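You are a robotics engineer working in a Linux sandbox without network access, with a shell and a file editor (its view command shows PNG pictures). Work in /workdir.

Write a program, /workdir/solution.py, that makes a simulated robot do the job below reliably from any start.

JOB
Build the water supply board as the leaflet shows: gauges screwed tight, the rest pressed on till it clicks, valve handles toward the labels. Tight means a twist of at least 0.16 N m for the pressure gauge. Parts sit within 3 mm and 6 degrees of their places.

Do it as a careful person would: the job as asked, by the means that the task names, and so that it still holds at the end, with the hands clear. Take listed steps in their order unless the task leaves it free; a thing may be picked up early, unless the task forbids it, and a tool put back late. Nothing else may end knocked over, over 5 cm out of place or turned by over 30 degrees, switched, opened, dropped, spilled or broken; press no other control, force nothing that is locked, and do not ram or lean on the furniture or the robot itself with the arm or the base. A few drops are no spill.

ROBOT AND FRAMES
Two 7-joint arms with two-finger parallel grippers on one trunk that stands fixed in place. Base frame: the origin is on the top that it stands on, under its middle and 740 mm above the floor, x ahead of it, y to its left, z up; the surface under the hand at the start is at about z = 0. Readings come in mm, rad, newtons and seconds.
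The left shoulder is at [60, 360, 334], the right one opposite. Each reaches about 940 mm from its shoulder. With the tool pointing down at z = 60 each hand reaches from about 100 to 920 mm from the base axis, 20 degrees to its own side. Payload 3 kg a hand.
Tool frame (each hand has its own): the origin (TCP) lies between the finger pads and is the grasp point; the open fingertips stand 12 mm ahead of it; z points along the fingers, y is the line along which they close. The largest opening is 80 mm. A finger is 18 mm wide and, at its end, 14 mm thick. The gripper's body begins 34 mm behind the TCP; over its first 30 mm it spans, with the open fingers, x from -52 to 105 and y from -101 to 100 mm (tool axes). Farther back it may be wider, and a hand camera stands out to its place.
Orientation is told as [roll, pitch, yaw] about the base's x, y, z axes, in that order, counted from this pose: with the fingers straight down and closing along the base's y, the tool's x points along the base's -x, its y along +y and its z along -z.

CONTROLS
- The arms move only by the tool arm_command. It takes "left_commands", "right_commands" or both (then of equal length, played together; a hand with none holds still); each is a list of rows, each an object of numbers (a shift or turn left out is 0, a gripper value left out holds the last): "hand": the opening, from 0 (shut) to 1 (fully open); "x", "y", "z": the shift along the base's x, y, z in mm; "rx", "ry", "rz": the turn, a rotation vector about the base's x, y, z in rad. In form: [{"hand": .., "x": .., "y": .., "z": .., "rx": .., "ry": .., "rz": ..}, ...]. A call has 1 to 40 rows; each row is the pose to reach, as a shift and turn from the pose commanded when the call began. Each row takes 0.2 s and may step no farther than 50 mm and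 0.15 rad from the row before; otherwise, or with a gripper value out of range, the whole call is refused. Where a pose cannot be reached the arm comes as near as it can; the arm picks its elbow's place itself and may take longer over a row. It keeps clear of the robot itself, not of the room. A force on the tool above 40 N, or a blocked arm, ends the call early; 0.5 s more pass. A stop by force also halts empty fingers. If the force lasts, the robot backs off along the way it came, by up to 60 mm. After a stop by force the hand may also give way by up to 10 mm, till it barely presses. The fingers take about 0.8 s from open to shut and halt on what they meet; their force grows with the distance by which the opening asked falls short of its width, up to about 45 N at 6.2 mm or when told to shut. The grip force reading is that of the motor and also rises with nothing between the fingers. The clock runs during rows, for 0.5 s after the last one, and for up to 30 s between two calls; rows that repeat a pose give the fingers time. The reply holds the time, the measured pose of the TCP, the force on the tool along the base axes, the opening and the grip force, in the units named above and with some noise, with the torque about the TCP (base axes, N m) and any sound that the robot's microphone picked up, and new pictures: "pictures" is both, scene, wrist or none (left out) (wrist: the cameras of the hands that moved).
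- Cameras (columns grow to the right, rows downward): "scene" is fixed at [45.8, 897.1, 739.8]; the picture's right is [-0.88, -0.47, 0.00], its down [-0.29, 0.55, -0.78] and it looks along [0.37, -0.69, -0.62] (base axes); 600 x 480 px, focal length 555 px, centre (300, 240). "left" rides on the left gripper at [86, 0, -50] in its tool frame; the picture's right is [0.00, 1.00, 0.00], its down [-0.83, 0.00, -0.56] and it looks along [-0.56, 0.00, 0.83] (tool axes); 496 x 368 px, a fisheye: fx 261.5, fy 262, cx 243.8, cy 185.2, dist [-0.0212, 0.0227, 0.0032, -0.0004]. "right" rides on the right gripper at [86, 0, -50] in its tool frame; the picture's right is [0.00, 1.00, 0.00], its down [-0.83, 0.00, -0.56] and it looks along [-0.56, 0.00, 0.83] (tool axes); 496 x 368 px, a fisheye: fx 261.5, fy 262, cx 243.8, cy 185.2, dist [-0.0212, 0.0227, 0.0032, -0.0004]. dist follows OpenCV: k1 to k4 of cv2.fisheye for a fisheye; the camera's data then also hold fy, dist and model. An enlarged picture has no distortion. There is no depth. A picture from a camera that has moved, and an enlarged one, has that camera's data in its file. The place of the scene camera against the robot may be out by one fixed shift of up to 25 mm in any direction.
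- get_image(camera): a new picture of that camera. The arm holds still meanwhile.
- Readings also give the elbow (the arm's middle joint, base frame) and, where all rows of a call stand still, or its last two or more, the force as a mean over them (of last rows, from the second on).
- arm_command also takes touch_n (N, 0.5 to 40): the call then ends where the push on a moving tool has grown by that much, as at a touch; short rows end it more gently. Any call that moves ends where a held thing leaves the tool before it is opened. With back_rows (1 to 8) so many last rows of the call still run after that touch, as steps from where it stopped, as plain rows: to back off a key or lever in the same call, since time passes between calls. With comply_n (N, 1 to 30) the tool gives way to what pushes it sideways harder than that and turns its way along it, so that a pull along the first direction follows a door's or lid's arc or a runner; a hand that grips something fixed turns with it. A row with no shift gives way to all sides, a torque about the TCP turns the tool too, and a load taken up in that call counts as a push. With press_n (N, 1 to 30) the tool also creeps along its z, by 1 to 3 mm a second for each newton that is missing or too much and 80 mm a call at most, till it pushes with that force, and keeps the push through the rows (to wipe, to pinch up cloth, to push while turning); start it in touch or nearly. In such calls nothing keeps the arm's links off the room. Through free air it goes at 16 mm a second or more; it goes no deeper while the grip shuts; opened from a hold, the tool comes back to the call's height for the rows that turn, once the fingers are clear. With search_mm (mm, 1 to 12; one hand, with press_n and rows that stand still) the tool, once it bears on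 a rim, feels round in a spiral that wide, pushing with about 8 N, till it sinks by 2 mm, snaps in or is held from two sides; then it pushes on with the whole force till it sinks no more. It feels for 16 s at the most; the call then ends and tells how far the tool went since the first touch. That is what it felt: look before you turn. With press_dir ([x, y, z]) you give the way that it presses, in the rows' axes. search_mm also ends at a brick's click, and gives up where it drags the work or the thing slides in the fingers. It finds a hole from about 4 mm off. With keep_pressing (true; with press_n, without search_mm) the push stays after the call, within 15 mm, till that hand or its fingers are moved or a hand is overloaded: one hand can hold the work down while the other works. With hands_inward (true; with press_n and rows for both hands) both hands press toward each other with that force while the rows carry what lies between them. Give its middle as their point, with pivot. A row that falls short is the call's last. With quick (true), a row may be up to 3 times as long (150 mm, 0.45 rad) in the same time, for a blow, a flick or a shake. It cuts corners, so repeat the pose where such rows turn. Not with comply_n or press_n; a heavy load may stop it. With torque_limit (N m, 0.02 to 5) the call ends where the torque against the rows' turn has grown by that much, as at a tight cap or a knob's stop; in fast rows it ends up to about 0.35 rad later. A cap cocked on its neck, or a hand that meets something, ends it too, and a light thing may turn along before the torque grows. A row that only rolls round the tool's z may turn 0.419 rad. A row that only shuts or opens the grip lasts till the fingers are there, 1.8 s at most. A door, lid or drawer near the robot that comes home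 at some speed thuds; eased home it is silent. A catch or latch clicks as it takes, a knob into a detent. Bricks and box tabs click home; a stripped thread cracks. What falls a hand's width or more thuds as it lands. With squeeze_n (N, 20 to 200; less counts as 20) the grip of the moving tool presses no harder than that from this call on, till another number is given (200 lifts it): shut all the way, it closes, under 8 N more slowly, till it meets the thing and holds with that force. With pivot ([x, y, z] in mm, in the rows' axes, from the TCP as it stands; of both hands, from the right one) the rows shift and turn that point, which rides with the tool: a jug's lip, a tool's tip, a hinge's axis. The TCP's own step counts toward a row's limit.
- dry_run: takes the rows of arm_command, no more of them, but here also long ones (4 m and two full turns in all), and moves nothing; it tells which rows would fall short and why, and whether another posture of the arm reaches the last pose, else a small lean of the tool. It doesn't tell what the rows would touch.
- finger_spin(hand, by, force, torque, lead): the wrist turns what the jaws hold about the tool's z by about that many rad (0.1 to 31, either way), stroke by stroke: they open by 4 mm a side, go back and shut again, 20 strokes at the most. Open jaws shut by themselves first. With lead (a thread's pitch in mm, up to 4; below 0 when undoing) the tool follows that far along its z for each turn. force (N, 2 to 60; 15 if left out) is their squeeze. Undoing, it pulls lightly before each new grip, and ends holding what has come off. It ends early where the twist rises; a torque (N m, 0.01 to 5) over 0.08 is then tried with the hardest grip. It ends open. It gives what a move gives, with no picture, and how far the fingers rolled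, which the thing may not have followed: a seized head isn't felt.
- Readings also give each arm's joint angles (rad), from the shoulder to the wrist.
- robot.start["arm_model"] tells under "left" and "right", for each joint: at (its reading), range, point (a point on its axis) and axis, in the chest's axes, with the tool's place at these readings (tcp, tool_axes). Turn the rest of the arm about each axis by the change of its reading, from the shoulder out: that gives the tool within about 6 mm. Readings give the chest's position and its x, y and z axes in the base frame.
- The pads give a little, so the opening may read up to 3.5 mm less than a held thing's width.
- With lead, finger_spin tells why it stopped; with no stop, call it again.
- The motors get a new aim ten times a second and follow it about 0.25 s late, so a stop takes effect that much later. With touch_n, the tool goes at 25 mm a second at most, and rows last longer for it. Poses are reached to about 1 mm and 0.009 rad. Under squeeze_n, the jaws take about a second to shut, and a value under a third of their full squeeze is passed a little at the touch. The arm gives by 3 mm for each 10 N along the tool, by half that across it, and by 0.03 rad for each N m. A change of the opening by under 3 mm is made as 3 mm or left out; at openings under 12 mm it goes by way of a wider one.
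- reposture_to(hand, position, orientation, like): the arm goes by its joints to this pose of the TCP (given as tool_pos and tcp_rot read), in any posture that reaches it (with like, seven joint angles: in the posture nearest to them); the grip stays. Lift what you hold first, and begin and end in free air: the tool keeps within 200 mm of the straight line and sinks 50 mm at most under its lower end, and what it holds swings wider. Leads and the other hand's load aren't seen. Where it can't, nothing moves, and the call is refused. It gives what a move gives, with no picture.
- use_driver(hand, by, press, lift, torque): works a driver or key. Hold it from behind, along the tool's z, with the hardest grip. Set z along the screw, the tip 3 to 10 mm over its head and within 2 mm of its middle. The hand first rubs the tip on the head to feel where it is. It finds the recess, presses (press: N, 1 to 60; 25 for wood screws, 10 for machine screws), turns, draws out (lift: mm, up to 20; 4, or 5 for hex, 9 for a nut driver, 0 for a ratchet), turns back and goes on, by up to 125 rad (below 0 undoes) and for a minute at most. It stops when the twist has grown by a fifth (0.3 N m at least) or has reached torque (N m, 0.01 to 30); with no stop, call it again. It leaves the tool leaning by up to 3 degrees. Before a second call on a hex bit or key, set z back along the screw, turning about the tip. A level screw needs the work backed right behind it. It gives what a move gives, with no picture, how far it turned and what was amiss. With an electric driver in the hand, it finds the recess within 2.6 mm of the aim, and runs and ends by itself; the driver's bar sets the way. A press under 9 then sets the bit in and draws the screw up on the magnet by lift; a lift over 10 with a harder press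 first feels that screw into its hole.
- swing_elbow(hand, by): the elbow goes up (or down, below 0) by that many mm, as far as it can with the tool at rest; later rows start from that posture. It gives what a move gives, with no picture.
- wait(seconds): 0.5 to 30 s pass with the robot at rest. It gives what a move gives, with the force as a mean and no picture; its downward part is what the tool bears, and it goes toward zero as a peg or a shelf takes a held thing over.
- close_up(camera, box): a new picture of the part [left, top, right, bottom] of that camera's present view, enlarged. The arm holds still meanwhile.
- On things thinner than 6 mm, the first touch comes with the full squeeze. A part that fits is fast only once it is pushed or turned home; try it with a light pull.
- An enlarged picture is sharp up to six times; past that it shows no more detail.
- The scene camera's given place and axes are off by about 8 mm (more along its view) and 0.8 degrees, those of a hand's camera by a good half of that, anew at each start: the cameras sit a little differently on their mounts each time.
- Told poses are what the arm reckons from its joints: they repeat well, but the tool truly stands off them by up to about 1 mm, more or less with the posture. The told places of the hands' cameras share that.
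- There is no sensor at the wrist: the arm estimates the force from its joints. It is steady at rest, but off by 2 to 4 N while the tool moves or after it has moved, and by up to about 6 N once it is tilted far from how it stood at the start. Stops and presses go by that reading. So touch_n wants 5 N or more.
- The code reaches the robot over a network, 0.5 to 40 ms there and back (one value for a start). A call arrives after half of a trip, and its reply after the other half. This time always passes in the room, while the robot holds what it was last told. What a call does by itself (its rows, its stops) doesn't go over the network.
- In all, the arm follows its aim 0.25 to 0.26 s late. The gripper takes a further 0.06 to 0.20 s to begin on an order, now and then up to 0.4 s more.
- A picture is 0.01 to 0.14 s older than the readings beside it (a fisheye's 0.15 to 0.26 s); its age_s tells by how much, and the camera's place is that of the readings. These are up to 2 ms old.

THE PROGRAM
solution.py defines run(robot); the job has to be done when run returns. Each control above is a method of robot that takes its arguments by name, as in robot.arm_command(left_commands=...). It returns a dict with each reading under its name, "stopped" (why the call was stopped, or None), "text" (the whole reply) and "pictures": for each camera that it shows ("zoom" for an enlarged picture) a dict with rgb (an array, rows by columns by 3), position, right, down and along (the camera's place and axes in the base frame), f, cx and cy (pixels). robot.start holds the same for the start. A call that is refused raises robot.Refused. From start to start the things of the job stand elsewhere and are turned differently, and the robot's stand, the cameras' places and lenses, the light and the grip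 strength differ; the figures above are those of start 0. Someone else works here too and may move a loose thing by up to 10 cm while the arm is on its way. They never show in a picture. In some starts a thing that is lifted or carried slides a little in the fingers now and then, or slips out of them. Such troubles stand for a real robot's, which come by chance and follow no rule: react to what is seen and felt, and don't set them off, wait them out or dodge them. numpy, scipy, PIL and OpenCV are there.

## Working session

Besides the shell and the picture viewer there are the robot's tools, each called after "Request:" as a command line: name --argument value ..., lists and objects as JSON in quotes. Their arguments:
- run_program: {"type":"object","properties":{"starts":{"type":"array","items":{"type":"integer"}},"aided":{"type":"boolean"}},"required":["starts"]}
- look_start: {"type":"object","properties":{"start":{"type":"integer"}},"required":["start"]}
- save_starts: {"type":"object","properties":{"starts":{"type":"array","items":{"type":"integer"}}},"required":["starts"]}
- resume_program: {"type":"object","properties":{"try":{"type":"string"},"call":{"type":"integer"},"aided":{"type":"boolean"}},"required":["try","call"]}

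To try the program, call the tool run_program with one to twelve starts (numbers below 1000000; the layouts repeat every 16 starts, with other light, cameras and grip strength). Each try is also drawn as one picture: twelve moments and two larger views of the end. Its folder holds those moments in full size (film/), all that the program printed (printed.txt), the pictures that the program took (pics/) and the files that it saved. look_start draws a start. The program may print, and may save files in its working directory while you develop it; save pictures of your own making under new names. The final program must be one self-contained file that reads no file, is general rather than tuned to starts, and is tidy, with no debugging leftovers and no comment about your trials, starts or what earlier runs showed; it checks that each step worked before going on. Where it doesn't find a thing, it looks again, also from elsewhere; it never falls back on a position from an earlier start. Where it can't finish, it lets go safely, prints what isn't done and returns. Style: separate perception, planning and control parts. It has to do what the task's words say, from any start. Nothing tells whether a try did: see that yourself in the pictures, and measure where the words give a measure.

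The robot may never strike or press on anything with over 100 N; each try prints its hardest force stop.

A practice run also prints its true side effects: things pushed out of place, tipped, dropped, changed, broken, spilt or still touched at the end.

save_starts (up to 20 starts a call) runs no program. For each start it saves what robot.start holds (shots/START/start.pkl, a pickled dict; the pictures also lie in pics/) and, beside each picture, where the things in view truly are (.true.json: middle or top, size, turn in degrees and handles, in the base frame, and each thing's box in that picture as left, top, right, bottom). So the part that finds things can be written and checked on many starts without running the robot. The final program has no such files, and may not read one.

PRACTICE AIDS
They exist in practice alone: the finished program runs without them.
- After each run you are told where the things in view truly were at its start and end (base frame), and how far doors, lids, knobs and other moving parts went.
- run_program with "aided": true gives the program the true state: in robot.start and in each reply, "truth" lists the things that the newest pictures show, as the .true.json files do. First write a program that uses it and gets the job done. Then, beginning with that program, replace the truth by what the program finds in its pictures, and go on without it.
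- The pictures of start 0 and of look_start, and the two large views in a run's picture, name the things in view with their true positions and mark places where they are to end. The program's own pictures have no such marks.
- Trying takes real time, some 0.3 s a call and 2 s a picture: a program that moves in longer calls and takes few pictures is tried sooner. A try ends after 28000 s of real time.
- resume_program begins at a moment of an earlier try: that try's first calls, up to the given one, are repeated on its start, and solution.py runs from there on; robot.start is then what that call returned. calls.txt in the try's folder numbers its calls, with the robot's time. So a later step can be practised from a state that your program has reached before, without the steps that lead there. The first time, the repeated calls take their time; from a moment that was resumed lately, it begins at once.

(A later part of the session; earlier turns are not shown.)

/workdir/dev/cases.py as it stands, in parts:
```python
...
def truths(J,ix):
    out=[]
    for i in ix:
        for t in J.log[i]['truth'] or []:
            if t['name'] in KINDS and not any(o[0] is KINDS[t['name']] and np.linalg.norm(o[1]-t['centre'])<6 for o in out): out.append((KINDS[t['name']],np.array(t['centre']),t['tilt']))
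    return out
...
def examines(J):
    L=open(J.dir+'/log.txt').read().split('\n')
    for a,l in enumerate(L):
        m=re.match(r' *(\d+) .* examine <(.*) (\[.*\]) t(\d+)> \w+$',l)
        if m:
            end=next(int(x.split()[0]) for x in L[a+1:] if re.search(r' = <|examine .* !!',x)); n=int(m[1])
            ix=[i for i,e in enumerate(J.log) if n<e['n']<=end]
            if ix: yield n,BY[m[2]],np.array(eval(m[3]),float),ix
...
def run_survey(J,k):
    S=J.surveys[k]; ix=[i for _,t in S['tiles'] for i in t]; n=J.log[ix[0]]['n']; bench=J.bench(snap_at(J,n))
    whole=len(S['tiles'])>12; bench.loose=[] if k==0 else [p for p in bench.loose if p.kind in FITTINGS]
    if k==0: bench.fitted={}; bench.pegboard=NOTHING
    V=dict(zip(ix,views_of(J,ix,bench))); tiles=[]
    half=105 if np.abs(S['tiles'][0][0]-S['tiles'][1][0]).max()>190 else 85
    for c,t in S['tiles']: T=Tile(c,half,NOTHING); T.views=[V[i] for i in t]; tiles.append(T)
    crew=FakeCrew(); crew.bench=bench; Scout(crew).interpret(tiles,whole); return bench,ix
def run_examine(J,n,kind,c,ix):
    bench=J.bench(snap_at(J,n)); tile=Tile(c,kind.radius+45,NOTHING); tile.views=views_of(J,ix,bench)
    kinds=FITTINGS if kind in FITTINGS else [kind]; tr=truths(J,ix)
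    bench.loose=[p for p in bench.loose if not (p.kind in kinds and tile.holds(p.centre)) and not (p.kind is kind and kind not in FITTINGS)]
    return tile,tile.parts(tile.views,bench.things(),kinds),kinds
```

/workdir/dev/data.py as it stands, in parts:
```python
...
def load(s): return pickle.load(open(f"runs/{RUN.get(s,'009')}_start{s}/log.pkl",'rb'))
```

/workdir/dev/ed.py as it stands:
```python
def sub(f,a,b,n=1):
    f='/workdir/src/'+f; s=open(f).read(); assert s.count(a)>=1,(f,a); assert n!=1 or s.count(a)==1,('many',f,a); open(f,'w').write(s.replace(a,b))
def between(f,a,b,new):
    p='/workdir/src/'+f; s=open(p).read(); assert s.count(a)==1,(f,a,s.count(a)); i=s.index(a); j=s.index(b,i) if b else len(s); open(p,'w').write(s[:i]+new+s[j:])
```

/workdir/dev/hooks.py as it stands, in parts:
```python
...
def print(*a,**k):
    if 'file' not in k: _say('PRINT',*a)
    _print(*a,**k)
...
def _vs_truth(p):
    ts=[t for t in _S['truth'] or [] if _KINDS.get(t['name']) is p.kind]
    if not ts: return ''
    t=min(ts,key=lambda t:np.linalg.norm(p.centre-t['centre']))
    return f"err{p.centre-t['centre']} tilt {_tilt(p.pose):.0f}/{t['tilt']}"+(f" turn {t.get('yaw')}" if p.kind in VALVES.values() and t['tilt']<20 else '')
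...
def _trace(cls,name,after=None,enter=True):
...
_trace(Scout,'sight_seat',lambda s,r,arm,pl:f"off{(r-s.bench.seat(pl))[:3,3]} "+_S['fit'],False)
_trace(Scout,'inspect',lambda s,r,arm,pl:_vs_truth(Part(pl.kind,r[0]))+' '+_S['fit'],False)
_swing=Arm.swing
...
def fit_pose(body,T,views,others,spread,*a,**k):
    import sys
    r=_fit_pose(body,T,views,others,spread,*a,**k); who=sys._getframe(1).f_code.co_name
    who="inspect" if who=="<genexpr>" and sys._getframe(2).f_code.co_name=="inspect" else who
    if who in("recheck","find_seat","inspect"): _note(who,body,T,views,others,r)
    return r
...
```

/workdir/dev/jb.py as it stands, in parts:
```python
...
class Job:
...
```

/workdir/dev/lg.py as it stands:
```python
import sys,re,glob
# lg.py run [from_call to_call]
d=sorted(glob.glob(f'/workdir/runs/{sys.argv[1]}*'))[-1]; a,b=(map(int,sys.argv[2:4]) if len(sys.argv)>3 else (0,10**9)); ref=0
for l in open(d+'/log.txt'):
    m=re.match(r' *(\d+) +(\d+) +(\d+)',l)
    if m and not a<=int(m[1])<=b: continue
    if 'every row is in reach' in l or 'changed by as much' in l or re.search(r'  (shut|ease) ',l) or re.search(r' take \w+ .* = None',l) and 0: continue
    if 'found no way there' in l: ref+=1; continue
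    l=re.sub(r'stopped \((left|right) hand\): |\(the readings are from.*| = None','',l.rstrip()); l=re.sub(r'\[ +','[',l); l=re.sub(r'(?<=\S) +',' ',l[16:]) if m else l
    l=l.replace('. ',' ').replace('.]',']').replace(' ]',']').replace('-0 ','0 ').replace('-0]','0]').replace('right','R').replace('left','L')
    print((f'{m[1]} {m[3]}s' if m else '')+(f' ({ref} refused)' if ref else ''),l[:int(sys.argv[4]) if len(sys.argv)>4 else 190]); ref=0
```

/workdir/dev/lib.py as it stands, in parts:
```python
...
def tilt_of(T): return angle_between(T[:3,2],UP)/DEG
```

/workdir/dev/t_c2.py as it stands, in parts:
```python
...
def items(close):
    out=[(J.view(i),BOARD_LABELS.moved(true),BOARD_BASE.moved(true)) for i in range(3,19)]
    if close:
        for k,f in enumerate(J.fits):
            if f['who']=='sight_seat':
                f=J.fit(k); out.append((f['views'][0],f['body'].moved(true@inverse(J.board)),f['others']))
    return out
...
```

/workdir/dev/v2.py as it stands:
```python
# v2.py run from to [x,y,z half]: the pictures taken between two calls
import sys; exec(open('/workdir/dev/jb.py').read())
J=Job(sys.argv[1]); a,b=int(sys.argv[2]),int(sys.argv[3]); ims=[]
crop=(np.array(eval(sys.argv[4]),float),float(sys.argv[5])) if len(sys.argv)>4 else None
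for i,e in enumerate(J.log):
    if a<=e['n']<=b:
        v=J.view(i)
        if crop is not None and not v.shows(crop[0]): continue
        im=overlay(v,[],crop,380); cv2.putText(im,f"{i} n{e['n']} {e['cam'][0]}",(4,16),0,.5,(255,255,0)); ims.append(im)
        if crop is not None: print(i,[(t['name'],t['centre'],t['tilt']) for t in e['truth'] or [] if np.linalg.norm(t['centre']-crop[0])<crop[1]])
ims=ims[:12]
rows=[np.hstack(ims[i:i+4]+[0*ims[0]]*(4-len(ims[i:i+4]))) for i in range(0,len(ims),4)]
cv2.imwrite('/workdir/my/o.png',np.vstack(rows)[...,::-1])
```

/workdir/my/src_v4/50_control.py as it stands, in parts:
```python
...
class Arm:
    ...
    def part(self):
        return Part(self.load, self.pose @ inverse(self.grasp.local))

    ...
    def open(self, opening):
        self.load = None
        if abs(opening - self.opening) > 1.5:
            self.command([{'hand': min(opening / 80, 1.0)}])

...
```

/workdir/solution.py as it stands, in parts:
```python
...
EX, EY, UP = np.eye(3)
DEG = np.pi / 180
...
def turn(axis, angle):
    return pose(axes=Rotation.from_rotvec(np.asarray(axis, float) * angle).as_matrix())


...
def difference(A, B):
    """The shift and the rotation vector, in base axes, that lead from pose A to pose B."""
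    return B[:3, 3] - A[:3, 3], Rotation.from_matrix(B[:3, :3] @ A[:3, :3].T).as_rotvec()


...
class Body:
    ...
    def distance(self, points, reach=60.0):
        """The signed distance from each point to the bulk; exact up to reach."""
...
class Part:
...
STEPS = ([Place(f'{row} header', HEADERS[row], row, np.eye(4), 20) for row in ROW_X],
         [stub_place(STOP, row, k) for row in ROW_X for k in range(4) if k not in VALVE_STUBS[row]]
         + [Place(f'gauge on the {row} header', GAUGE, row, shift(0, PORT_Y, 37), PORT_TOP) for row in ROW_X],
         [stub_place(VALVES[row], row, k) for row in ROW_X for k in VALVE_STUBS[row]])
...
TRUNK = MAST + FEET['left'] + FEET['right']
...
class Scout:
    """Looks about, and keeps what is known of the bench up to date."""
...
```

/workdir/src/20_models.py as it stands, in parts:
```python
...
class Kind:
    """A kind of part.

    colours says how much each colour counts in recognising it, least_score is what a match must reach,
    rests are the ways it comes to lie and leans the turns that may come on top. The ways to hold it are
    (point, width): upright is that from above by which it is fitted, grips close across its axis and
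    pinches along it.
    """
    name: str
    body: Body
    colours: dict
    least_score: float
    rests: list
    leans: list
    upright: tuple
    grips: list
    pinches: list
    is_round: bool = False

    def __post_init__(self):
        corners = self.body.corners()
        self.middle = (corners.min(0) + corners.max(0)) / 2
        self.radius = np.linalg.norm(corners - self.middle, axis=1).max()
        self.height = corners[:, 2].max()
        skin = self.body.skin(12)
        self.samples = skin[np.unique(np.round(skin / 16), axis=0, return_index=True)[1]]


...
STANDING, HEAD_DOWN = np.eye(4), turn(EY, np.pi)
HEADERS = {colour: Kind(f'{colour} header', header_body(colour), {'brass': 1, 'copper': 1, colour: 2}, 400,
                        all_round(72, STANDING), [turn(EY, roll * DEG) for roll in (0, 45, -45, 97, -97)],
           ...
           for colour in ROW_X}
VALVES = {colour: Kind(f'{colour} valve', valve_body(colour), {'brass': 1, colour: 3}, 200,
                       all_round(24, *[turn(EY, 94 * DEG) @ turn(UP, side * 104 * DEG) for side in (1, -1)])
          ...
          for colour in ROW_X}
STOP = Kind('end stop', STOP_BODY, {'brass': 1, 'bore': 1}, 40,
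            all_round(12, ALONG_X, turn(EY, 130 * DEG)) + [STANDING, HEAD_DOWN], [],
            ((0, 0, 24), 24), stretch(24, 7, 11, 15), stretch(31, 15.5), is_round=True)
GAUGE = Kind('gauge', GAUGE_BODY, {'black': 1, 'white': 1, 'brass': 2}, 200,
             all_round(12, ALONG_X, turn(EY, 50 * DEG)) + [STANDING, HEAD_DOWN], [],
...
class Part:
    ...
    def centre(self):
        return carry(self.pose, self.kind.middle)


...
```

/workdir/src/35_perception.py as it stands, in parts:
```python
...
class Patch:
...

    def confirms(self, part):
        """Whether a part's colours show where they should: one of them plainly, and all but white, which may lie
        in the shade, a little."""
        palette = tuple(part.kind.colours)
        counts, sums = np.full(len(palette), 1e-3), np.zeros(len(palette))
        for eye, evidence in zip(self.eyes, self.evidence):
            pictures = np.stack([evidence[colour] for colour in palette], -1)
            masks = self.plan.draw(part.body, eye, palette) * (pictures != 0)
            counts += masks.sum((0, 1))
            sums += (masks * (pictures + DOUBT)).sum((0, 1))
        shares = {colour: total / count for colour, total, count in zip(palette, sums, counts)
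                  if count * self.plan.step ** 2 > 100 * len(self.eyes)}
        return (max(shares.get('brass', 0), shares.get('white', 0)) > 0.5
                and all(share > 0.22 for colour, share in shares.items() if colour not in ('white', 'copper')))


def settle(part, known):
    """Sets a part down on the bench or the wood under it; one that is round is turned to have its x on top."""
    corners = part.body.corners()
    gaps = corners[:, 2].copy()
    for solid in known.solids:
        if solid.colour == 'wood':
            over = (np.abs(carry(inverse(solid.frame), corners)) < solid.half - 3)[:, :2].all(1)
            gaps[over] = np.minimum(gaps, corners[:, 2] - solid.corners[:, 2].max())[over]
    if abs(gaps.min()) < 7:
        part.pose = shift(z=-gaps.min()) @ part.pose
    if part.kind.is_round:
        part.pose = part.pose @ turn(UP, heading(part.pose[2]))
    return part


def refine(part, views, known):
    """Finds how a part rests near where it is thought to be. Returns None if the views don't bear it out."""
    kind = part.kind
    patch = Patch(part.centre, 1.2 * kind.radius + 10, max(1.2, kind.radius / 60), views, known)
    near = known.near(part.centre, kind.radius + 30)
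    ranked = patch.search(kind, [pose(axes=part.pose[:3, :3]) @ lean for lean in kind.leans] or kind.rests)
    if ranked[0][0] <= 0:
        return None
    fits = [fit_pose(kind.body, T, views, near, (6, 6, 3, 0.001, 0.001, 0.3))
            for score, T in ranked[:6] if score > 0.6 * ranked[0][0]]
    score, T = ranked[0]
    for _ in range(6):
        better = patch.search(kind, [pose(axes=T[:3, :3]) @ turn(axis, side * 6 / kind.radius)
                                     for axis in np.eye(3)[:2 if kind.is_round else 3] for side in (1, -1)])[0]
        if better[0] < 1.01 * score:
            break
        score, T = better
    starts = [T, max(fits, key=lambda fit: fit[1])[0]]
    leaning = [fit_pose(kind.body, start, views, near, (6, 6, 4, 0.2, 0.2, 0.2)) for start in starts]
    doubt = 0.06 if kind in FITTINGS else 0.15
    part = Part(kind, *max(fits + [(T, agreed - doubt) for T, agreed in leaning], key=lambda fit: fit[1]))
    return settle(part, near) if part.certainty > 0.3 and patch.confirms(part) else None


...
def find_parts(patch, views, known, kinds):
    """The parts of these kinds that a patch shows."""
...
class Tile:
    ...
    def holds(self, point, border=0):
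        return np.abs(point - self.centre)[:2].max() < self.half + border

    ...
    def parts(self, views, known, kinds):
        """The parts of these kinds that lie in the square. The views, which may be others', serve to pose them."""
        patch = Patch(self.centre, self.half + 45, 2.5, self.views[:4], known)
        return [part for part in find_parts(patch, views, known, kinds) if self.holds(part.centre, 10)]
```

View /workdir/my/o1.png

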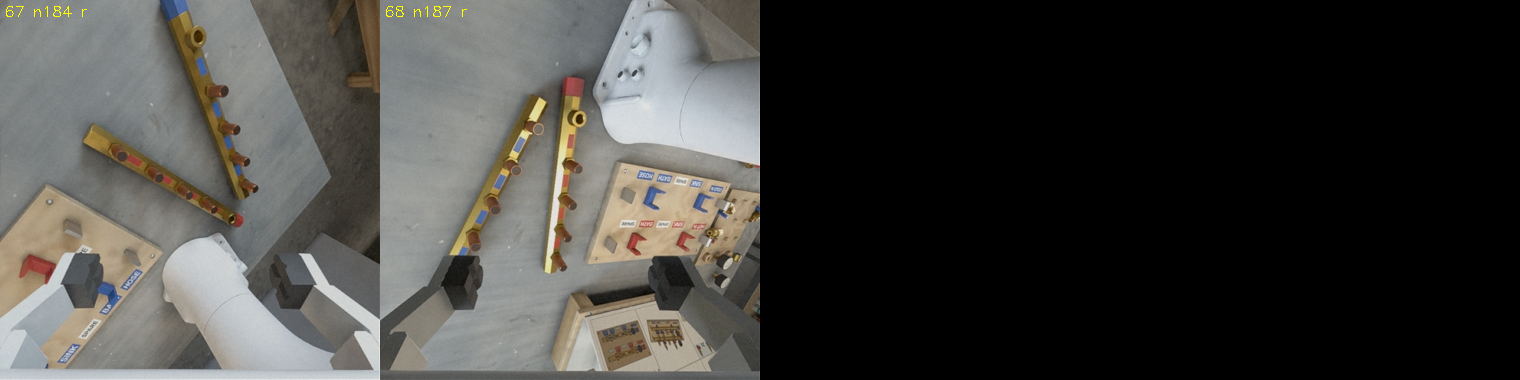

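View /workdir/my/o.png

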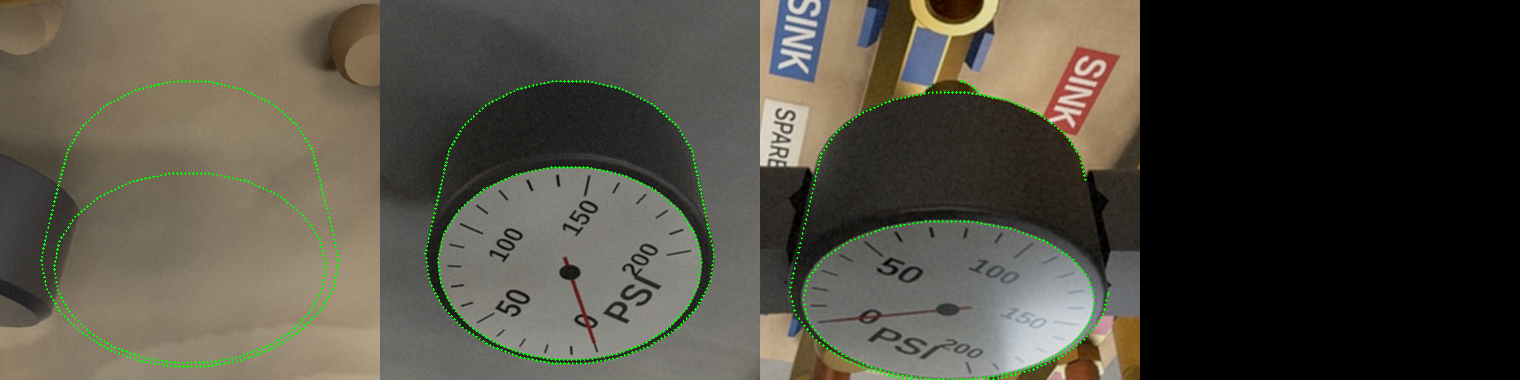

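```bash
cd /workdir; export OMP_NUM_THREADS=1 OPENBLAS_NUM_THREADS=1; while pgrep -f t_q5.py >/dev/null; do sleep 5; done; cat my/a.txt my/b.txt | tr '\n' ';'; cat > dev/t_q11.py <<'EOF'
import pickle,numpy as np,sys
R=pickle.load(open('my/ra.pkl','rb'))+pickle.load(open('my/rb.pkl','rb'))
def line(r): return '%s %s %s c%s t%.0f cert%.2f d%.0f sc%.0f old=%d '%(r['run'][9:],r['case'],r['kind'],np.round(r['c']).astype(int).tolist(),r['tilt'],r['cert'],r['d'],r['score'],r['old'])+' '.join('%s %.2f/%d'%(k[:3],r['share'][k],r['area'][k]) for k in r['share'])
for name in ('header','valve','gauge','stop'):
    T=[r for r in R if name in r['kind'] and r['d']<10]; F=[r for r in R if name in r['kind'] and r['d']>=10]
    print('\n==',name,'true',len(T),'false',len(F),'cert p0,2,10,50',np.percentile([r['cert'] for r in T],(0,2,10,50)).round(2),'score',np.percentile([r['score'] for r in T],(0,2,10,50)).round())
    print(' true, rejected or low:'); [print('  ',line(r)) for r in T if not r['old'] or r['cert']<0.42 or r['score']<{'header':500,'valve':250,'gauge':250,'stop':60}[name]]
    print(' false, top:'); [print('  ',line(r)) for r in sorted(F,key=lambda r:-r['cert']-r['old'])[:16]]
EOF
python dev/t_q11.py
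```

```text
030_start13 47 123;030_start12 99 138;030_start11 159 161;030_start2 223 121;030_start0 268 130;030_start6 317 150;030_start7 63 165;030_start8 112 126;030_start9 163 147;030_start10 214 123;030_start14 279 139;030_start15 324 118;
== header true 51 false 1 cert p0,2,10,50 [0.45 0.52 0.55 0.63] score [ 625. 1021. 1283. 1869.]
 true, rejected or low:
   2 182 red header c[229, -475, 33] t0 cert0.64 d1 sc1485 old=0 bra 0.49/7937 cop 0.52/3064 red 0.77/1315
 false, top:
   13 294 blue header c[366, -616, 33] t0 cert0.61 d200 sc3372 old=1 bra 0.66/8796 cop 0.44/2957 blu 0.62/1651

== valve true 181 false 8 cert p0,2,10,50 [0.62 0.63 0.69 0.8 ] score [226. 253. 526. 876.]
 true, rejected or low:
   2 s0 blue valve c[251, 310, 17] t88 cert0.80 d2 sc226 old=1 bra 0.84/1966 blu 0.70/390
   8 s0 blue valve c[327, 298, 23] t94 cert0.80 d1 sc248 old=1 bra 0.86/1840 blu 0.59/355
   14 s0 blue valve c[316, 131, 20] t111 cert0.75 d2 sc230 old=1 bra 0.85/1857 blu 0.61/421
 false, top:
   14 811 red valve c[331, 217, 29] t80 cert0.83 d290 sc458 old=0 bra 0.90/1941 red 0.02/325
   14 811 red valve c[331, 217, 29] t80 cert0.83 d290 sc455 old=0 bra 0.90/1941 red 0.02/325
   0 747 red valve c[198, 201, 14] t94 cert0.69 d259 sc269 old=0 bra 0.88/1992 red 0.00/430
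   0 747 red valve c[198, 201, 14] t94 cert0.69 d259 sc267 old=0 bra 0.88/1992 red 0.00/430
   7 s0 red valve c[388, 230, 19] t100 cert0.63 d172 sc256 old=0 bra 0.88/1875 red 0.01/285
   7 s0 red valve c[388, 230, 19] t100 cert0.63 d172 sc255 old=0 bra 0.88/1875 red 0.01/285
   10 s0 blue valve c[52, 92, 15] t94 cert0.59 d121 sc182 old=0 bra 0.83/1883 blu 0.00/311
   6 s0 red valve c[484, 328, 23] t94 cert0.55 d185 sc200 old=0 bra 0.85/1860 red 0.00/406

== gauge true 76 false 9 cert p0,2,10,50 [0.34 0.46 0.55 0.67] score [130. 130. 301. 944.]
 true, rejected or low:
   13 s0 gauge c[484, -9, 22] t90 cert0.42 d2 sc634 old=1 bla 0.75/1562 whi 0.00/164 bra 0.67/360
   12 561 gauge c[409, -237, 17] t50 cert0.74 d1 sc376 old=0 bla 0.81/1219 whi 0.41/1054 bra 0.55/67
   12 797 gauge c[408, -238, 18] t50 cert0.77 d1 sc136 old=0 bla 0.79/1031 whi 0.30/1315 bra 0.66/61
   11 448 gauge c[458, 162, 24] t1 cert0.57 d2 sc131 old=0 bla 0.00/0 whi 0.00/0 bra 0.00/0
   11 448 gauge c[458, 162, 24] t1 cert0.57 d2 sc130 old=0 bla 0.00/0 whi 0.00/0 bra 0.00/0
   11 448 gauge c[458, 162, 24] t1 cert0.55 d2 sc130 old=0 bla 0.00/0 whi 0.00/0 bra 0.00/0
   11 448 gauge c[458, 162, 24] t1 cert0.55 d2 sc131 old=0 bla 0.00/0 whi 0.00/0 bra 0.00/0
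   11 448 gauge c[458, 162, 24] t1 cert0.55 d2 sc132 old=0 bla 0.00/0 whi 0.00/0 bra 0.00/0
   6 444 gauge c[403, 118, 20] t41 cert0.53 d0 sc442 old=0 bla 0.85/1391 whi 0.31/983 bra 0.50/112
   14 s0 gauge c[587, 161, 26] t0 cert0.71 d4 sc225 old=1 bla 0.64/225 whi 0.90/346 bra 0.00/0
   14 s0 gauge c[595, 165, 23] t180 cert0.34 d7 sc179 old=0 bla 0.79/232 whi 0.00/0 bra 0.00/0
 false, top:
   13 186 gauge c[484, -10, 23] t90 cert0.71 d160 sc856 old=1 bla 0.74/1796 whi 0.00/0 bra 0.76/388
   10 s0 gauge c[105, -357, 18] t65 cert0.44 d464 sc115 old=1 bla 0.05/33 whi 0.97/179 bra 0.00/0
   10 910 gauge c[108, 367, 23] t91 cert0.35 d425 sc165 old=1 bla 0.09/71 whi 0.93/506 bra 0.00/0
   11 448 gauge c[532, 196, 24] t90 cert0.34 d82 sc437 old=1 bla 0.28/472 whi 0.00/0 bra 0.85/397
   11 485 gauge c[532, 195, 23] t90 cert0.30 d267 sc440 old=1 bla 0.28/468 whi 0.00/0 bra 0.86/393
   2 445 gauge c[542, 186, 20] t58 cert0.41 d84 sc155 old=0 bla 0.11/162 whi 0.00/0 bra 0.89/262
   2 s0 gauge c[-6, 28, 23] t180 cert0.39 d448 sc204 old=0 bla 0.70/511 whi 0.00/0 bra 0.00/0
   0 476 gauge c[567, 107, 24] t180 cert0.31 d140 sc151 old=0 bla 0.96/875 whi 0.00/0 bra 0.00/0
   11 s0 gauge c[554, 114, 22] t9 cert0.31 d107 sc129 old=0 bla 0.99/515 whi 0.00/0 bra 0.00/44

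== stop true 110 false 205 cert p0,2,10,50 [0.58 0.59 0.67 0.82] score [ 19.  37. 173. 299.]
 true, rejected or low:
   13 s0 end stop c[318, 116, 15] t180 cert0.59 d2 sc37 old=1 bra 0.57/349 bor 0.80/246
   13 s0 end stop c[318, 116, 15] t180 cert0.59 d2 sc19 old=1 bra 0.58/344 bor 0.80/247
   12 s0 end stop c[535, 559, 13] t90 cert0.71 d1 sc39 old=1 bra 0.80/815 bor 0.63/57
   11 s0 end stop c[367, 457, 15] t130 cert0.58 d3 sc35 old=1 bra 0.63/396 bor 0.75/184
   15 s0 end stop c[413, 339, 21] t90 cert0.61 d3 sc39 old=1 bra 0.82/765 bor 0.01/17
 false, top:
   0 s0 end stop c[234, 250, 22] t90 cert0.68 d66 sc82 old=1 bra 0.86/808 bor 0.90/98
   13 s0 end stop c[381, 132, 17] t96 cert0.67 d63 sc37 old=1 bra 0.88/595 bor 0.00/0
   12 s0 end stop c[417, 430, 24] t90 cert0.64 d85 sc26 old=1 bra 0.92/695 bor 0.00/0
   8 s0 end stop c[345, 282, 22] t90 cert0.63 d183 sc161 old=1 bra 0.88/843 bor 0.10/12
   10 s0 end stop c[574, 102, 15] t90 cert0.55 d218 sc85 old=1 bra 0.87/263 bor 0.63/7
   8 s0 end stop c[249, 303, 23] t90 cert0.55 d185 sc125 old=1 bra 0.90/840 bor 1.00/34
   0 s0 end stop c[237, 257, 21] t90 cert0.54 d60 sc14 old=1 bra 0.91/570 bor 1.00/21
   13 s0 end stop c[192, 24, 14] t90 cert0.50 d157 sc233 old=1 bra 0.71/814 bor 0.22/27
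   10 s0 end stop c[578, 104, 25] t90 cert0.48 d220 sc93 old=1 bra 0.85/741 bor 1.00/36
   13 s0 end stop c[198, 55, 8] t90 cert0.48 d135 sc14 old=1 bra 0.75/665 bor 1.00/28
   10 s0 end stop c[45, 88, 16] t90 cert0.47 d139 sc227 old=1 bra 0.93/857 bor 1.00/12
   7 s0 end stop c[562, 258, 13] t90 cert0.47 d118 sc90 old=1 bra 0.89/803 bor 0.97/10
   9 s0 end stop c[308, 137, 20] t90 cert0.47 d249 sc30 old=1 bra 0.84/864 bor 0.00/0
   10 s0 end stop c[232, 314, 14] t90 cert0.46 d177 sc29 old=1 bra 0.78/866 bor 1.00/22
   13 s0 end stop c[117, 157, 17] t90 cert0.46 d206 sc239 old=1 bra 0.92/852 bor 1.00/11
   15 s0 end stop c[312, 196, 21] t130 cert0.46 d163 sc28 old=1 bra 0.83/269 bor 0.00/0
```

```bash
cd /workdir; export OMP_NUM_THREADS=1 OPENBLAS_NUM_THREADS=1; cat > /tmp/e1.py <<'EOF'
exec(open('/workdir/dev/ed.py').read())
sub('20_models.py',"""    colours says how much each colour counts in recognising it, least_score is what a match must reach,
    rests are the ways it comes to lie and leans the turns that may come on top. The ways to hold it are
    (point, width): upright is that from above by which it is fitted, grips close across its axis and
    pinches along it.
""","""    colours says how much each colour counts in recognising it; a match must reach least_score by its colours
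    and least_certainty by its outline. rests are the ways it comes to lie and leans the turns that may come
    on top. The ways to hold it are (point, width): upright is that from above by which it is fitted, grips
    close across its axis and pinches along it.
""")
sub('20_models.py',"    least_score: float\n","    least_score: float\n    least_certainty: float\n")
sub('20_models.py',"colour: 2}, 400,","colour: 2}, 350, 0.3,")
sub('20_models.py',"colour: 3}, 200,","colour: 3}, 140, 0.38,")
sub('20_models.py',"'bore': 1}, 40,","'bore': 1}, 15, 0.45,")
sub('20_models.py',"'brass': 2}, 200,","'brass': 2}, 100, 0.38,")
between('35_perception.py','    def confirms(self, part):','        palette = tuple(part.kind.colours)','''    def confirms(self, part):
        """Whether a part's colours show where they should: all but white, which may lie in the shade, a little;
        and one plainly. That must be a light one, unless the outline leaves no doubt."""
''')
between('35_perception.py','''        return (max(shares.get('brass', 0)''','\n\ndef settle','''        plain = [colour for colour, share in shares.items() if share > 0.5]
        return (any(colour in ('brass', 'white') or part.certainty > 0.48 for colour in plain)
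                and all(share > 0.22 for colour, share in shares.items() if colour not in ('white', 'copper')))
''')
sub('35_perception.py',"part.certainty > 0.3 and patch.confirms","part.certainty > kind.least_certainty and patch.confirms")
EOF
python /tmp/e1.py; cat > dev/t_r1.py <<'EOF'
# perception regression: surveys and examines against the truth
import sys; exec(open('/workdir/dev/cases.py').read())
def dd(p): return '%s %s t%.0f c%.2f'%(p.kind.name,p.centre.round().astype(int).tolist(),tilt_of(p.pose),p.certainty)
for run in sys.argv[1:]:
    J=Job(run); t0=time.time(); ix=[i for _,t in J.surveys[0]['tiles'] for i in t]; tr=truths(J,ix)
    bench,_=run_survey(J,0)
    if not tr: print(run,'no truth',[dd(p) for p in bench.loose],flush=True); continue
    print(run,'survey %.0fs'%(time.time()-t0),'MISSED',[(k.name,c.round().tolist(),t) for k,c,t in tr if not any(p.kind is k and np.linalg.norm(p.centre-c)<10 for p in bench.loose)],
      'FALSE',[dd(p) for p in bench.loose if not any(p.kind is k and np.linalg.norm(p.centre-c)<10 for k,c,t in tr)],flush=True)
    seen=[]
    for n,kind,c,ix in examines(J):
        if sum(np.linalg.norm(c-o)<5 for o in seen)>1: continue
        seen.append(c); tr=truths(J,ix); tile,found,kinds=run_examine(J,n,kind,c,ix)
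        miss=[(k.name,x.round().tolist(),t) for k,x,t in tr if k in kinds and tile.holds(x,-5) and x[2]<55 and not any(p.kind is k and np.linalg.norm(p.centre-x)<5 for p in found)]
        false=[dd(p) for p in found if not any(p.kind is k and np.linalg.norm(p.centre-x)<5 for k,x,t in tr)]
        if miss or false: print('   examine',n,kind.name,c,'MISSED',miss,'FALSE',false,flush=True)
EOF
(python dev/t_r1.py 030_start13 030_start12 030_start11 030_start2 030_start0 030_start6 > my/a.txt 2>&1 &) ; (python dev/t_r1.py 030_start7 030_start8 030_start9 030_start10 030_start14 030_start15 > my/b.txt 2>&1 &); sleep 560; cat my/a.txt my/b.txt | cut -c1-700
```

```text
030_start13 no truth ['red header [424, -382, 32] t0 c0.65', 'blue header [200, -505, 32] t0 c0.61', 'blue valve [201, 45, 20] t94 c0.76', 'gauge [484, -9, 24] t90 c0.42', 'red valve [127, 159, 15] t94 c0.81', 'red valve [217, 255, 18] t93 c0.77', 'end stop [318, 116, 16] t180 c0.59', 'blue valve [381, 154, 28] t77 c0.88', 'gauge [477, 150, 31] t0 c0.64', 'end stop [471, 229, 21] t90 c0.84', 'blue valve [624, 190, 15] t94 c0.71', 'end stop [338, 418, 12] t90 c0.75']
030_start12 survey 109s MISSED [] FALSE []
030_start11 survey 130s MISSED [] FALSE []
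   examine 511 blue valve [463. 303.  29.] MISSED [('blue valve', [465.0, 304.0, 24.0], 94)] FALSE ['blue valve [464, 304, 31] t94 c0.84']
030_start2 survey 103s MISSED [] FALSE []
030_start7 survey 103s MISSED [] FALSE []
030_start8 survey 90s MISSED [] FALSE []
030_start9 survey 121s MISSED [] FALSE []
```

```bash
cd /workdir; export OMP_NUM_THREADS=1 OPENBLAS_NUM_THREADS=1; python dev/lg.py 030_start11 505 560 200; python dev/v2.py 030_start11 512 530 464,304,24 70
```

```text
511 1229s     = <end stop [522, 201, 12] t90> err[-0.6 -1 0.2] tilt 90/90 c0.79
511 1229s     pick_up
511 1229s     make_room <end stop [522, 201, 12] t90>
511 1230s      examine <blue valve [463, 303, 29] t94> L
519 1245s      = <blue valve [464, 304, 31] t94> err[-0.6 -0.3 7.3] tilt 94/94 c0.84
519 1245s      pick_up
526 1253s       recheck L <blue valve [464, 304, 31] t94> err[-2.2 -0.6 7.2] tilt 94/94 #38 s0.45 d[-1.8 -0.2 -0.1] r[0 0 1.2]
528 1255s        feel L [472.3 327.5 34.5]t4 = 1.10 at [473.2 327.8 35.1] F[-0.6 1.2 0.5] w36.0
529 1257s       take L <blue valve [463, 303, 31] t94> side w24+12 at[0.9 3.4 14] m11.0 at [473.3 327.8 35.2] F[-0.1 0.7 0.5] w23.2
530 1259s      put_down L
531 1260s       check_grip L = ( True) side w24+12 at[3.6 11 12.3] m11.0 err[-1.2 -0.9 0.3] tilt 94/94 #39 s0.77 d[-1.1 -0.6 -8] r[-1.1 -1.3 -0.2]
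537 1275s       feel L [617.5 504.8 18.9]t5 = 6.44 at [618 505 25.3] F[0 -0.2 1.1] w23.2
539 1277s     examine <end stop [522, 201, 12] t90> L
548 1290s     = <end stop [527, 205, 12] t90> err[3.9 2.8 0.2] tilt 90/90 c0.73
548 1290s     pick_up
548 1291s     make_room <end stop [527, 205, 12] t90>
548 1292s      examine <gauge [532, 196, 24] t90> L
556 1305s      examine <gauge [532, 196, 24] t90> L !! the gauge is no longer where it was
556 1305s   PRINT Setback: the gauge is no longer where it was.
556 1305s   fit end stop on stub 2 of the blue header
556 1305s    fetch end stop on stub 2 of the blue header
556 1306s     examine <end stop [522, 201, 13] t95> L
114 [('cold ball valve', [465.0, 304.0, 24.0], 94)]
115 [('cold ball valve', [465.0, 304.0, 24.0], 94)]
116 [('cold ball valve', [465.0, 304.0, 24.0], 94)]
```

View /workdir/my/o.png

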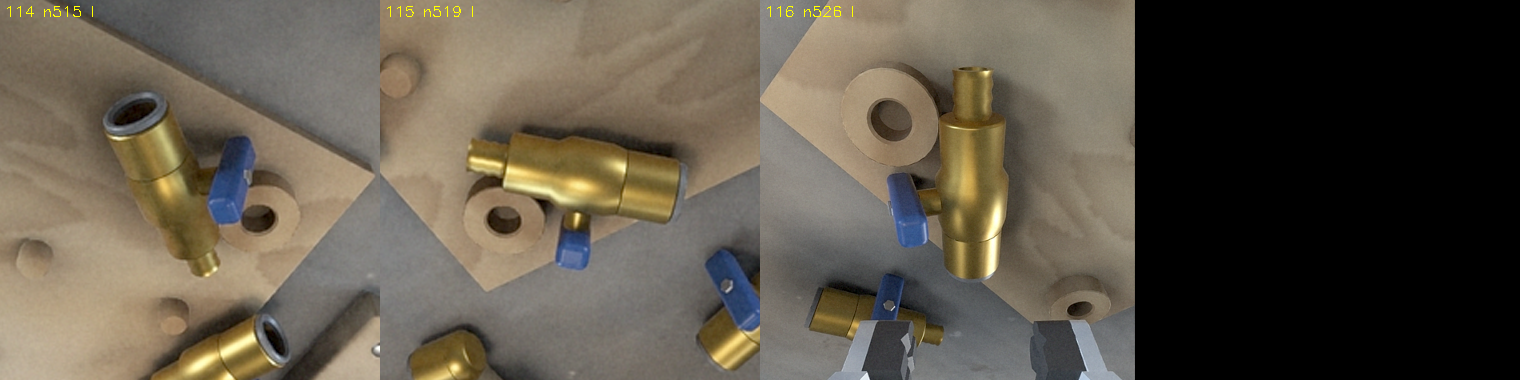

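```bash
cd /workdir; export OMP_NUM_THREADS=1 OPENBLAS_NUM_THREADS=1; cat > /tmp/e1.py <<'EOF'
exec(open('/workdir/dev/ed.py').read())
sub('35_perception.py',"""        if solid.colour == 'wood':
            over""","""        if solid.colour == 'wood' and not solid.is_round:
            over""")
sub('35_perception.py',"Sets a part down on the bench or the wood under it;","Sets a part down on the bench or the board under it;")
EOF
python /tmp/e1.py; cat > /tmp/t.py <<'EOF'
exec(open('/workdir/dev/cases.py').read())
J=Job('030_start11')
for n,kind,c,ix in examines(J):
    if n==511: print([(p.kind.name,p.centre,p.certainty) for p in run_examine(J,n,kind,c,ix)[1]])
EOF
python /tmp/t.py; sleep 400; cat my/a.txt my/b.txt | cut -c1-500 | grep -v "no truth"
```

```text
[('blue valve', array([379.4 , 241.14,  21.91]), np.float64(0.6912438517895363)), ('blue valve', array([464.39, 303.68,  24.03]), np.float64(0.842046042021344))]
030_start12 survey 109s MISSED [] FALSE []
030_start11 survey 130s MISSED [] FALSE []
   examine 511 blue valve [463. 303.  29.] MISSED [('blue valve', [465.0, 304.0, 24.0], 94)] FALSE ['blue valve [464, 304, 31] t94 c0.84']
030_start2 survey 103s MISSED [] FALSE []
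030_start0 survey 108s MISSED [] FALSE []
030_start6 survey 134s MISSED [] FALSE []
030_start7 survey 103s MISSED [] FALSE []
030_start8 survey 90s MISSED [] FALSE []
030_start9 survey 121s MISSED [] FALSE []
030_start10 survey 123s MISSED [] FALSE ['gauge [105, -357, 22] t65 c0.44']
   examine 607 red valve [42. 80. 15.] MISSED [] FALSE ['end stop [-8, 39, 12] t90 c0.72']
030_start14 survey 113s MISSED [] FALSE []
030_start15 survey 92s MISSED [] FALSE []
```

```bash
cd /workdir; export OMP_NUM_THREADS=1 OPENBLAS_NUM_THREADS=1; python dev/v2.py 030_start10 608 622 -8,39,12 90; grep -n "survey None" -A1 runs/030_start10/log.txt | cut -c1-700
```

```text
119 [('hot ball valve', [43.0, 79.0, 15.0], 94)]
120 [('hot ball valve', [43.0, 79.0, 15.0], 94)]
3:  51    55    79  survey None
4- 199   229   727  = None <red header [427, -440, 32] t0> <blue header [242, -567, 32] t0> <gauge [423, -19, 22] t0> <red valve [42, 80, 15] t94> <end stop [79, 222, 12] t90> <blue valve [173, 89, 18] t91> <end stop [298, 135, 21] t90> <blue valve [356, 82, 23] t100> <end stop [395, 225, 21] t90> <red valve [597, 108, 15] t94> <blue valve [219, 312, 17] t94> <gauge [426, 370, 22] t0>
```

View /workdir/my/o.png

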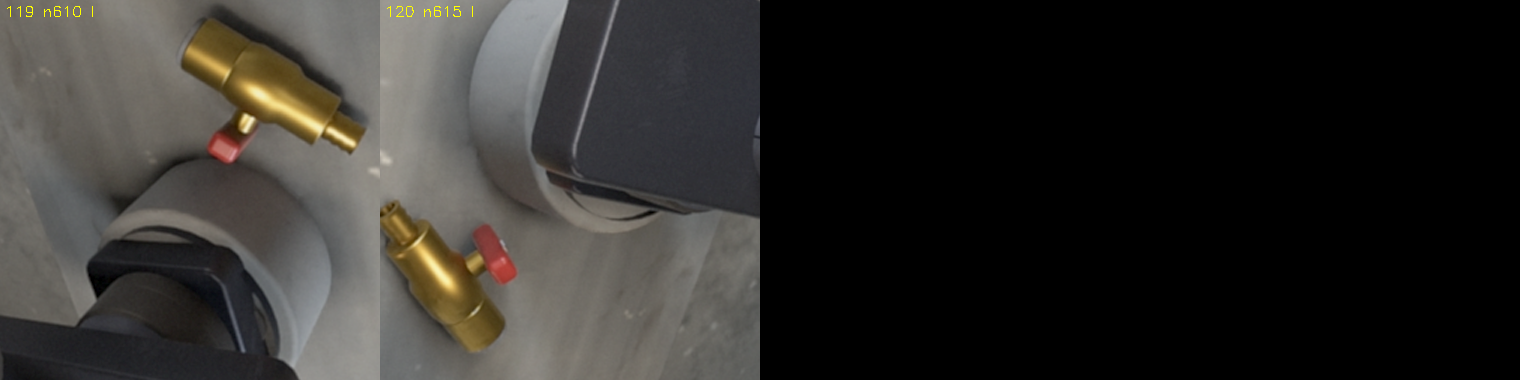

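```bash
cd /workdir; export OMP_NUM_THREADS=1 OPENBLAS_NUM_THREADS=1; cat > /tmp/e1.py <<'EOF'
exec(open('/workdir/dev/ed.py').read())
sub('35_perception.py',"""        return [part for part in find_parts(patch, views, known, kinds) if self.holds(part.centre, 10)]""",
"""        return [part for part in find_parts(patch, views, known, kinds)
                if self.holds(part.centre, 10) and TRUNK.distance(part.centre) > 0]""")
EOF
python /tmp/e1.py; cat dev/mk.sh; sed -i 's/who="inspect" if who=="<genexpr>" and sys._getframe(2).f_code.co_name=="inspect" else who/who="inspect" if who=="find_seated" else who/' dev/hooks.py
python - <<'EOF'
s=open('/workdir/dev/hooks.py').read()
s=s.replace('''_trace(Scout,'inspect',lambda s,r,arm,pl:_vs_truth(Part(pl.kind,r[0]))+' '+_S['fit'],False)''','''_trace(Scout,'inspect',lambda s,r,arm,pl:_vs_truth(Part(pl.kind,r[0]))+('' if r[1] is None else ' askew %.1f high %.1f #%d'%(difference(*r)[1][2]/DEG,difference(*r)[0][2],len(_FITS))),False)''')
open('/workdir/dev/hooks.py','w').write(s)
EOF
cat > dev/inject.py <<'EOF'
_sight=Scout.sight_seat
def _askew(self,arm,place):
    k=STEPS[2].index(place) if place in STEPS[2] else 1
    return _sight(self,arm,place)@turn(UP,(8,0,-13,0,20)[k]*DEG)
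Scout.sight_seat=_askew
EOF
bash dev/mk.sh; cat dev/inject.py >> solution.py; python -c "import solution"; cat dev/t_j1.py | head -60; cp -r src my/src_v5
```

```text
#!/bin/bash
cd /workdir; cat src/*.py dev/hooks.py "$@" > solution.py; python -m py_compile solution.py && wc -l solution.py
2571 solution.py
# the whole job's decisions, offline, with ideal arms
import sys; argv=sys.argv; __name__='x'
exec(open('/workdir/dev/t_g1.py').read())
class FArm:
    def __init__(s,h): s.hand=h; s.load=None; s.joints=HOME; s.pose=np.eye(4)
    def leave(s): pass
    def open(s,w): s.load=None
    def feel(s,T,f=8): s.pose=shift(z=8)@T; print('        put at',s.part.centre.round()); return 8
    part=Arm.part
class FCrew:
    def __init__(s,bench): s.bench=bench; s.arms={h:FArm(h) for h in HANDS}
    def use(s,h): return s.arms[h]
    def space(s,arm): return Space(arm.hand,s.bench.obstacles(),PARKED,s.bench.lane()).carrying(arm.load,arm.grasp)
    def come_down(s,arm,ways):
        w=next(iter(ways),None); return w and w.poses[2]
class FScout:
    def examine(s,p,h): return p
    def check_grip(s,*a): pass
    def search(s,*a): pass
def pick_up(self,picks):
    pk=next(picks,None)
    if not pk: return None
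    self.tried.append(pk); arm=self.crew.arms[pk.hand]; arm.load,arm.grasp=pk.part.kind,replace(pk.grasp,skew=0,spare=12); arm.pose=pk.way.poses[0]; arm.joints=pk.way.posture
    self.bench.loose.remove(pk.part); print('     pick',pk.part.kind.name,pk.part.centre.round().astype(int)[:2],gdesc(pk)); return arm
def hand_over(self,giver,finals):
    mt=next(plan_meetings(self.bench,giver.hand,giver.grasp,finals,giver.joints),None)
    if not mt: raise Setback('no meeting')
    t=self.crew.arms[OTHER[giver.hand]]; t.load,t.grasp=giver.load,mt.grasp; giver.load=None; t.joints=mt.taking.posture; return t
def fit(self,place):
    arm=self.handler.fetch(place); ways=list(plan_seatings(self.bench,self.crew.space(arm),arm.grasp,place,arm.joints))
    if not ways: raise Setback('no seating')
    w=min(ways,key=lambda w:w.cost); print(f'  {place.name} {arm.hand} cost {w.cost:.1f} t {time.process_time()-T0:.0f}',flush=True)
    arm.load=None; self.bench.fitted[place]=Part(place.kind,self.bench.seat(place)); self.done.add(place)
Handler.pick_up=pick_up; Handler.hand_over=hand_over; Fitter.fit=fit
_p=Fitter.persist; Fitter.persist=lambda s,t,n:_p(s,t,min(n,2))
for s in map(int,argv[1:]):
    bench=bench_of(s); print('start',s,bench.board[:2,3].round()); T0=time.process_time()
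    bench.loose=[p for p in bench.loose if not (s==2 and np.linalg.norm(p.centre[:2]-(313,50))<5)]
    f=Fitter(FCrew(bench),FScout()); f.build(); print('start',s,'done',len(f.done),'t',round(time.process_time()-T0),flush=True)
```

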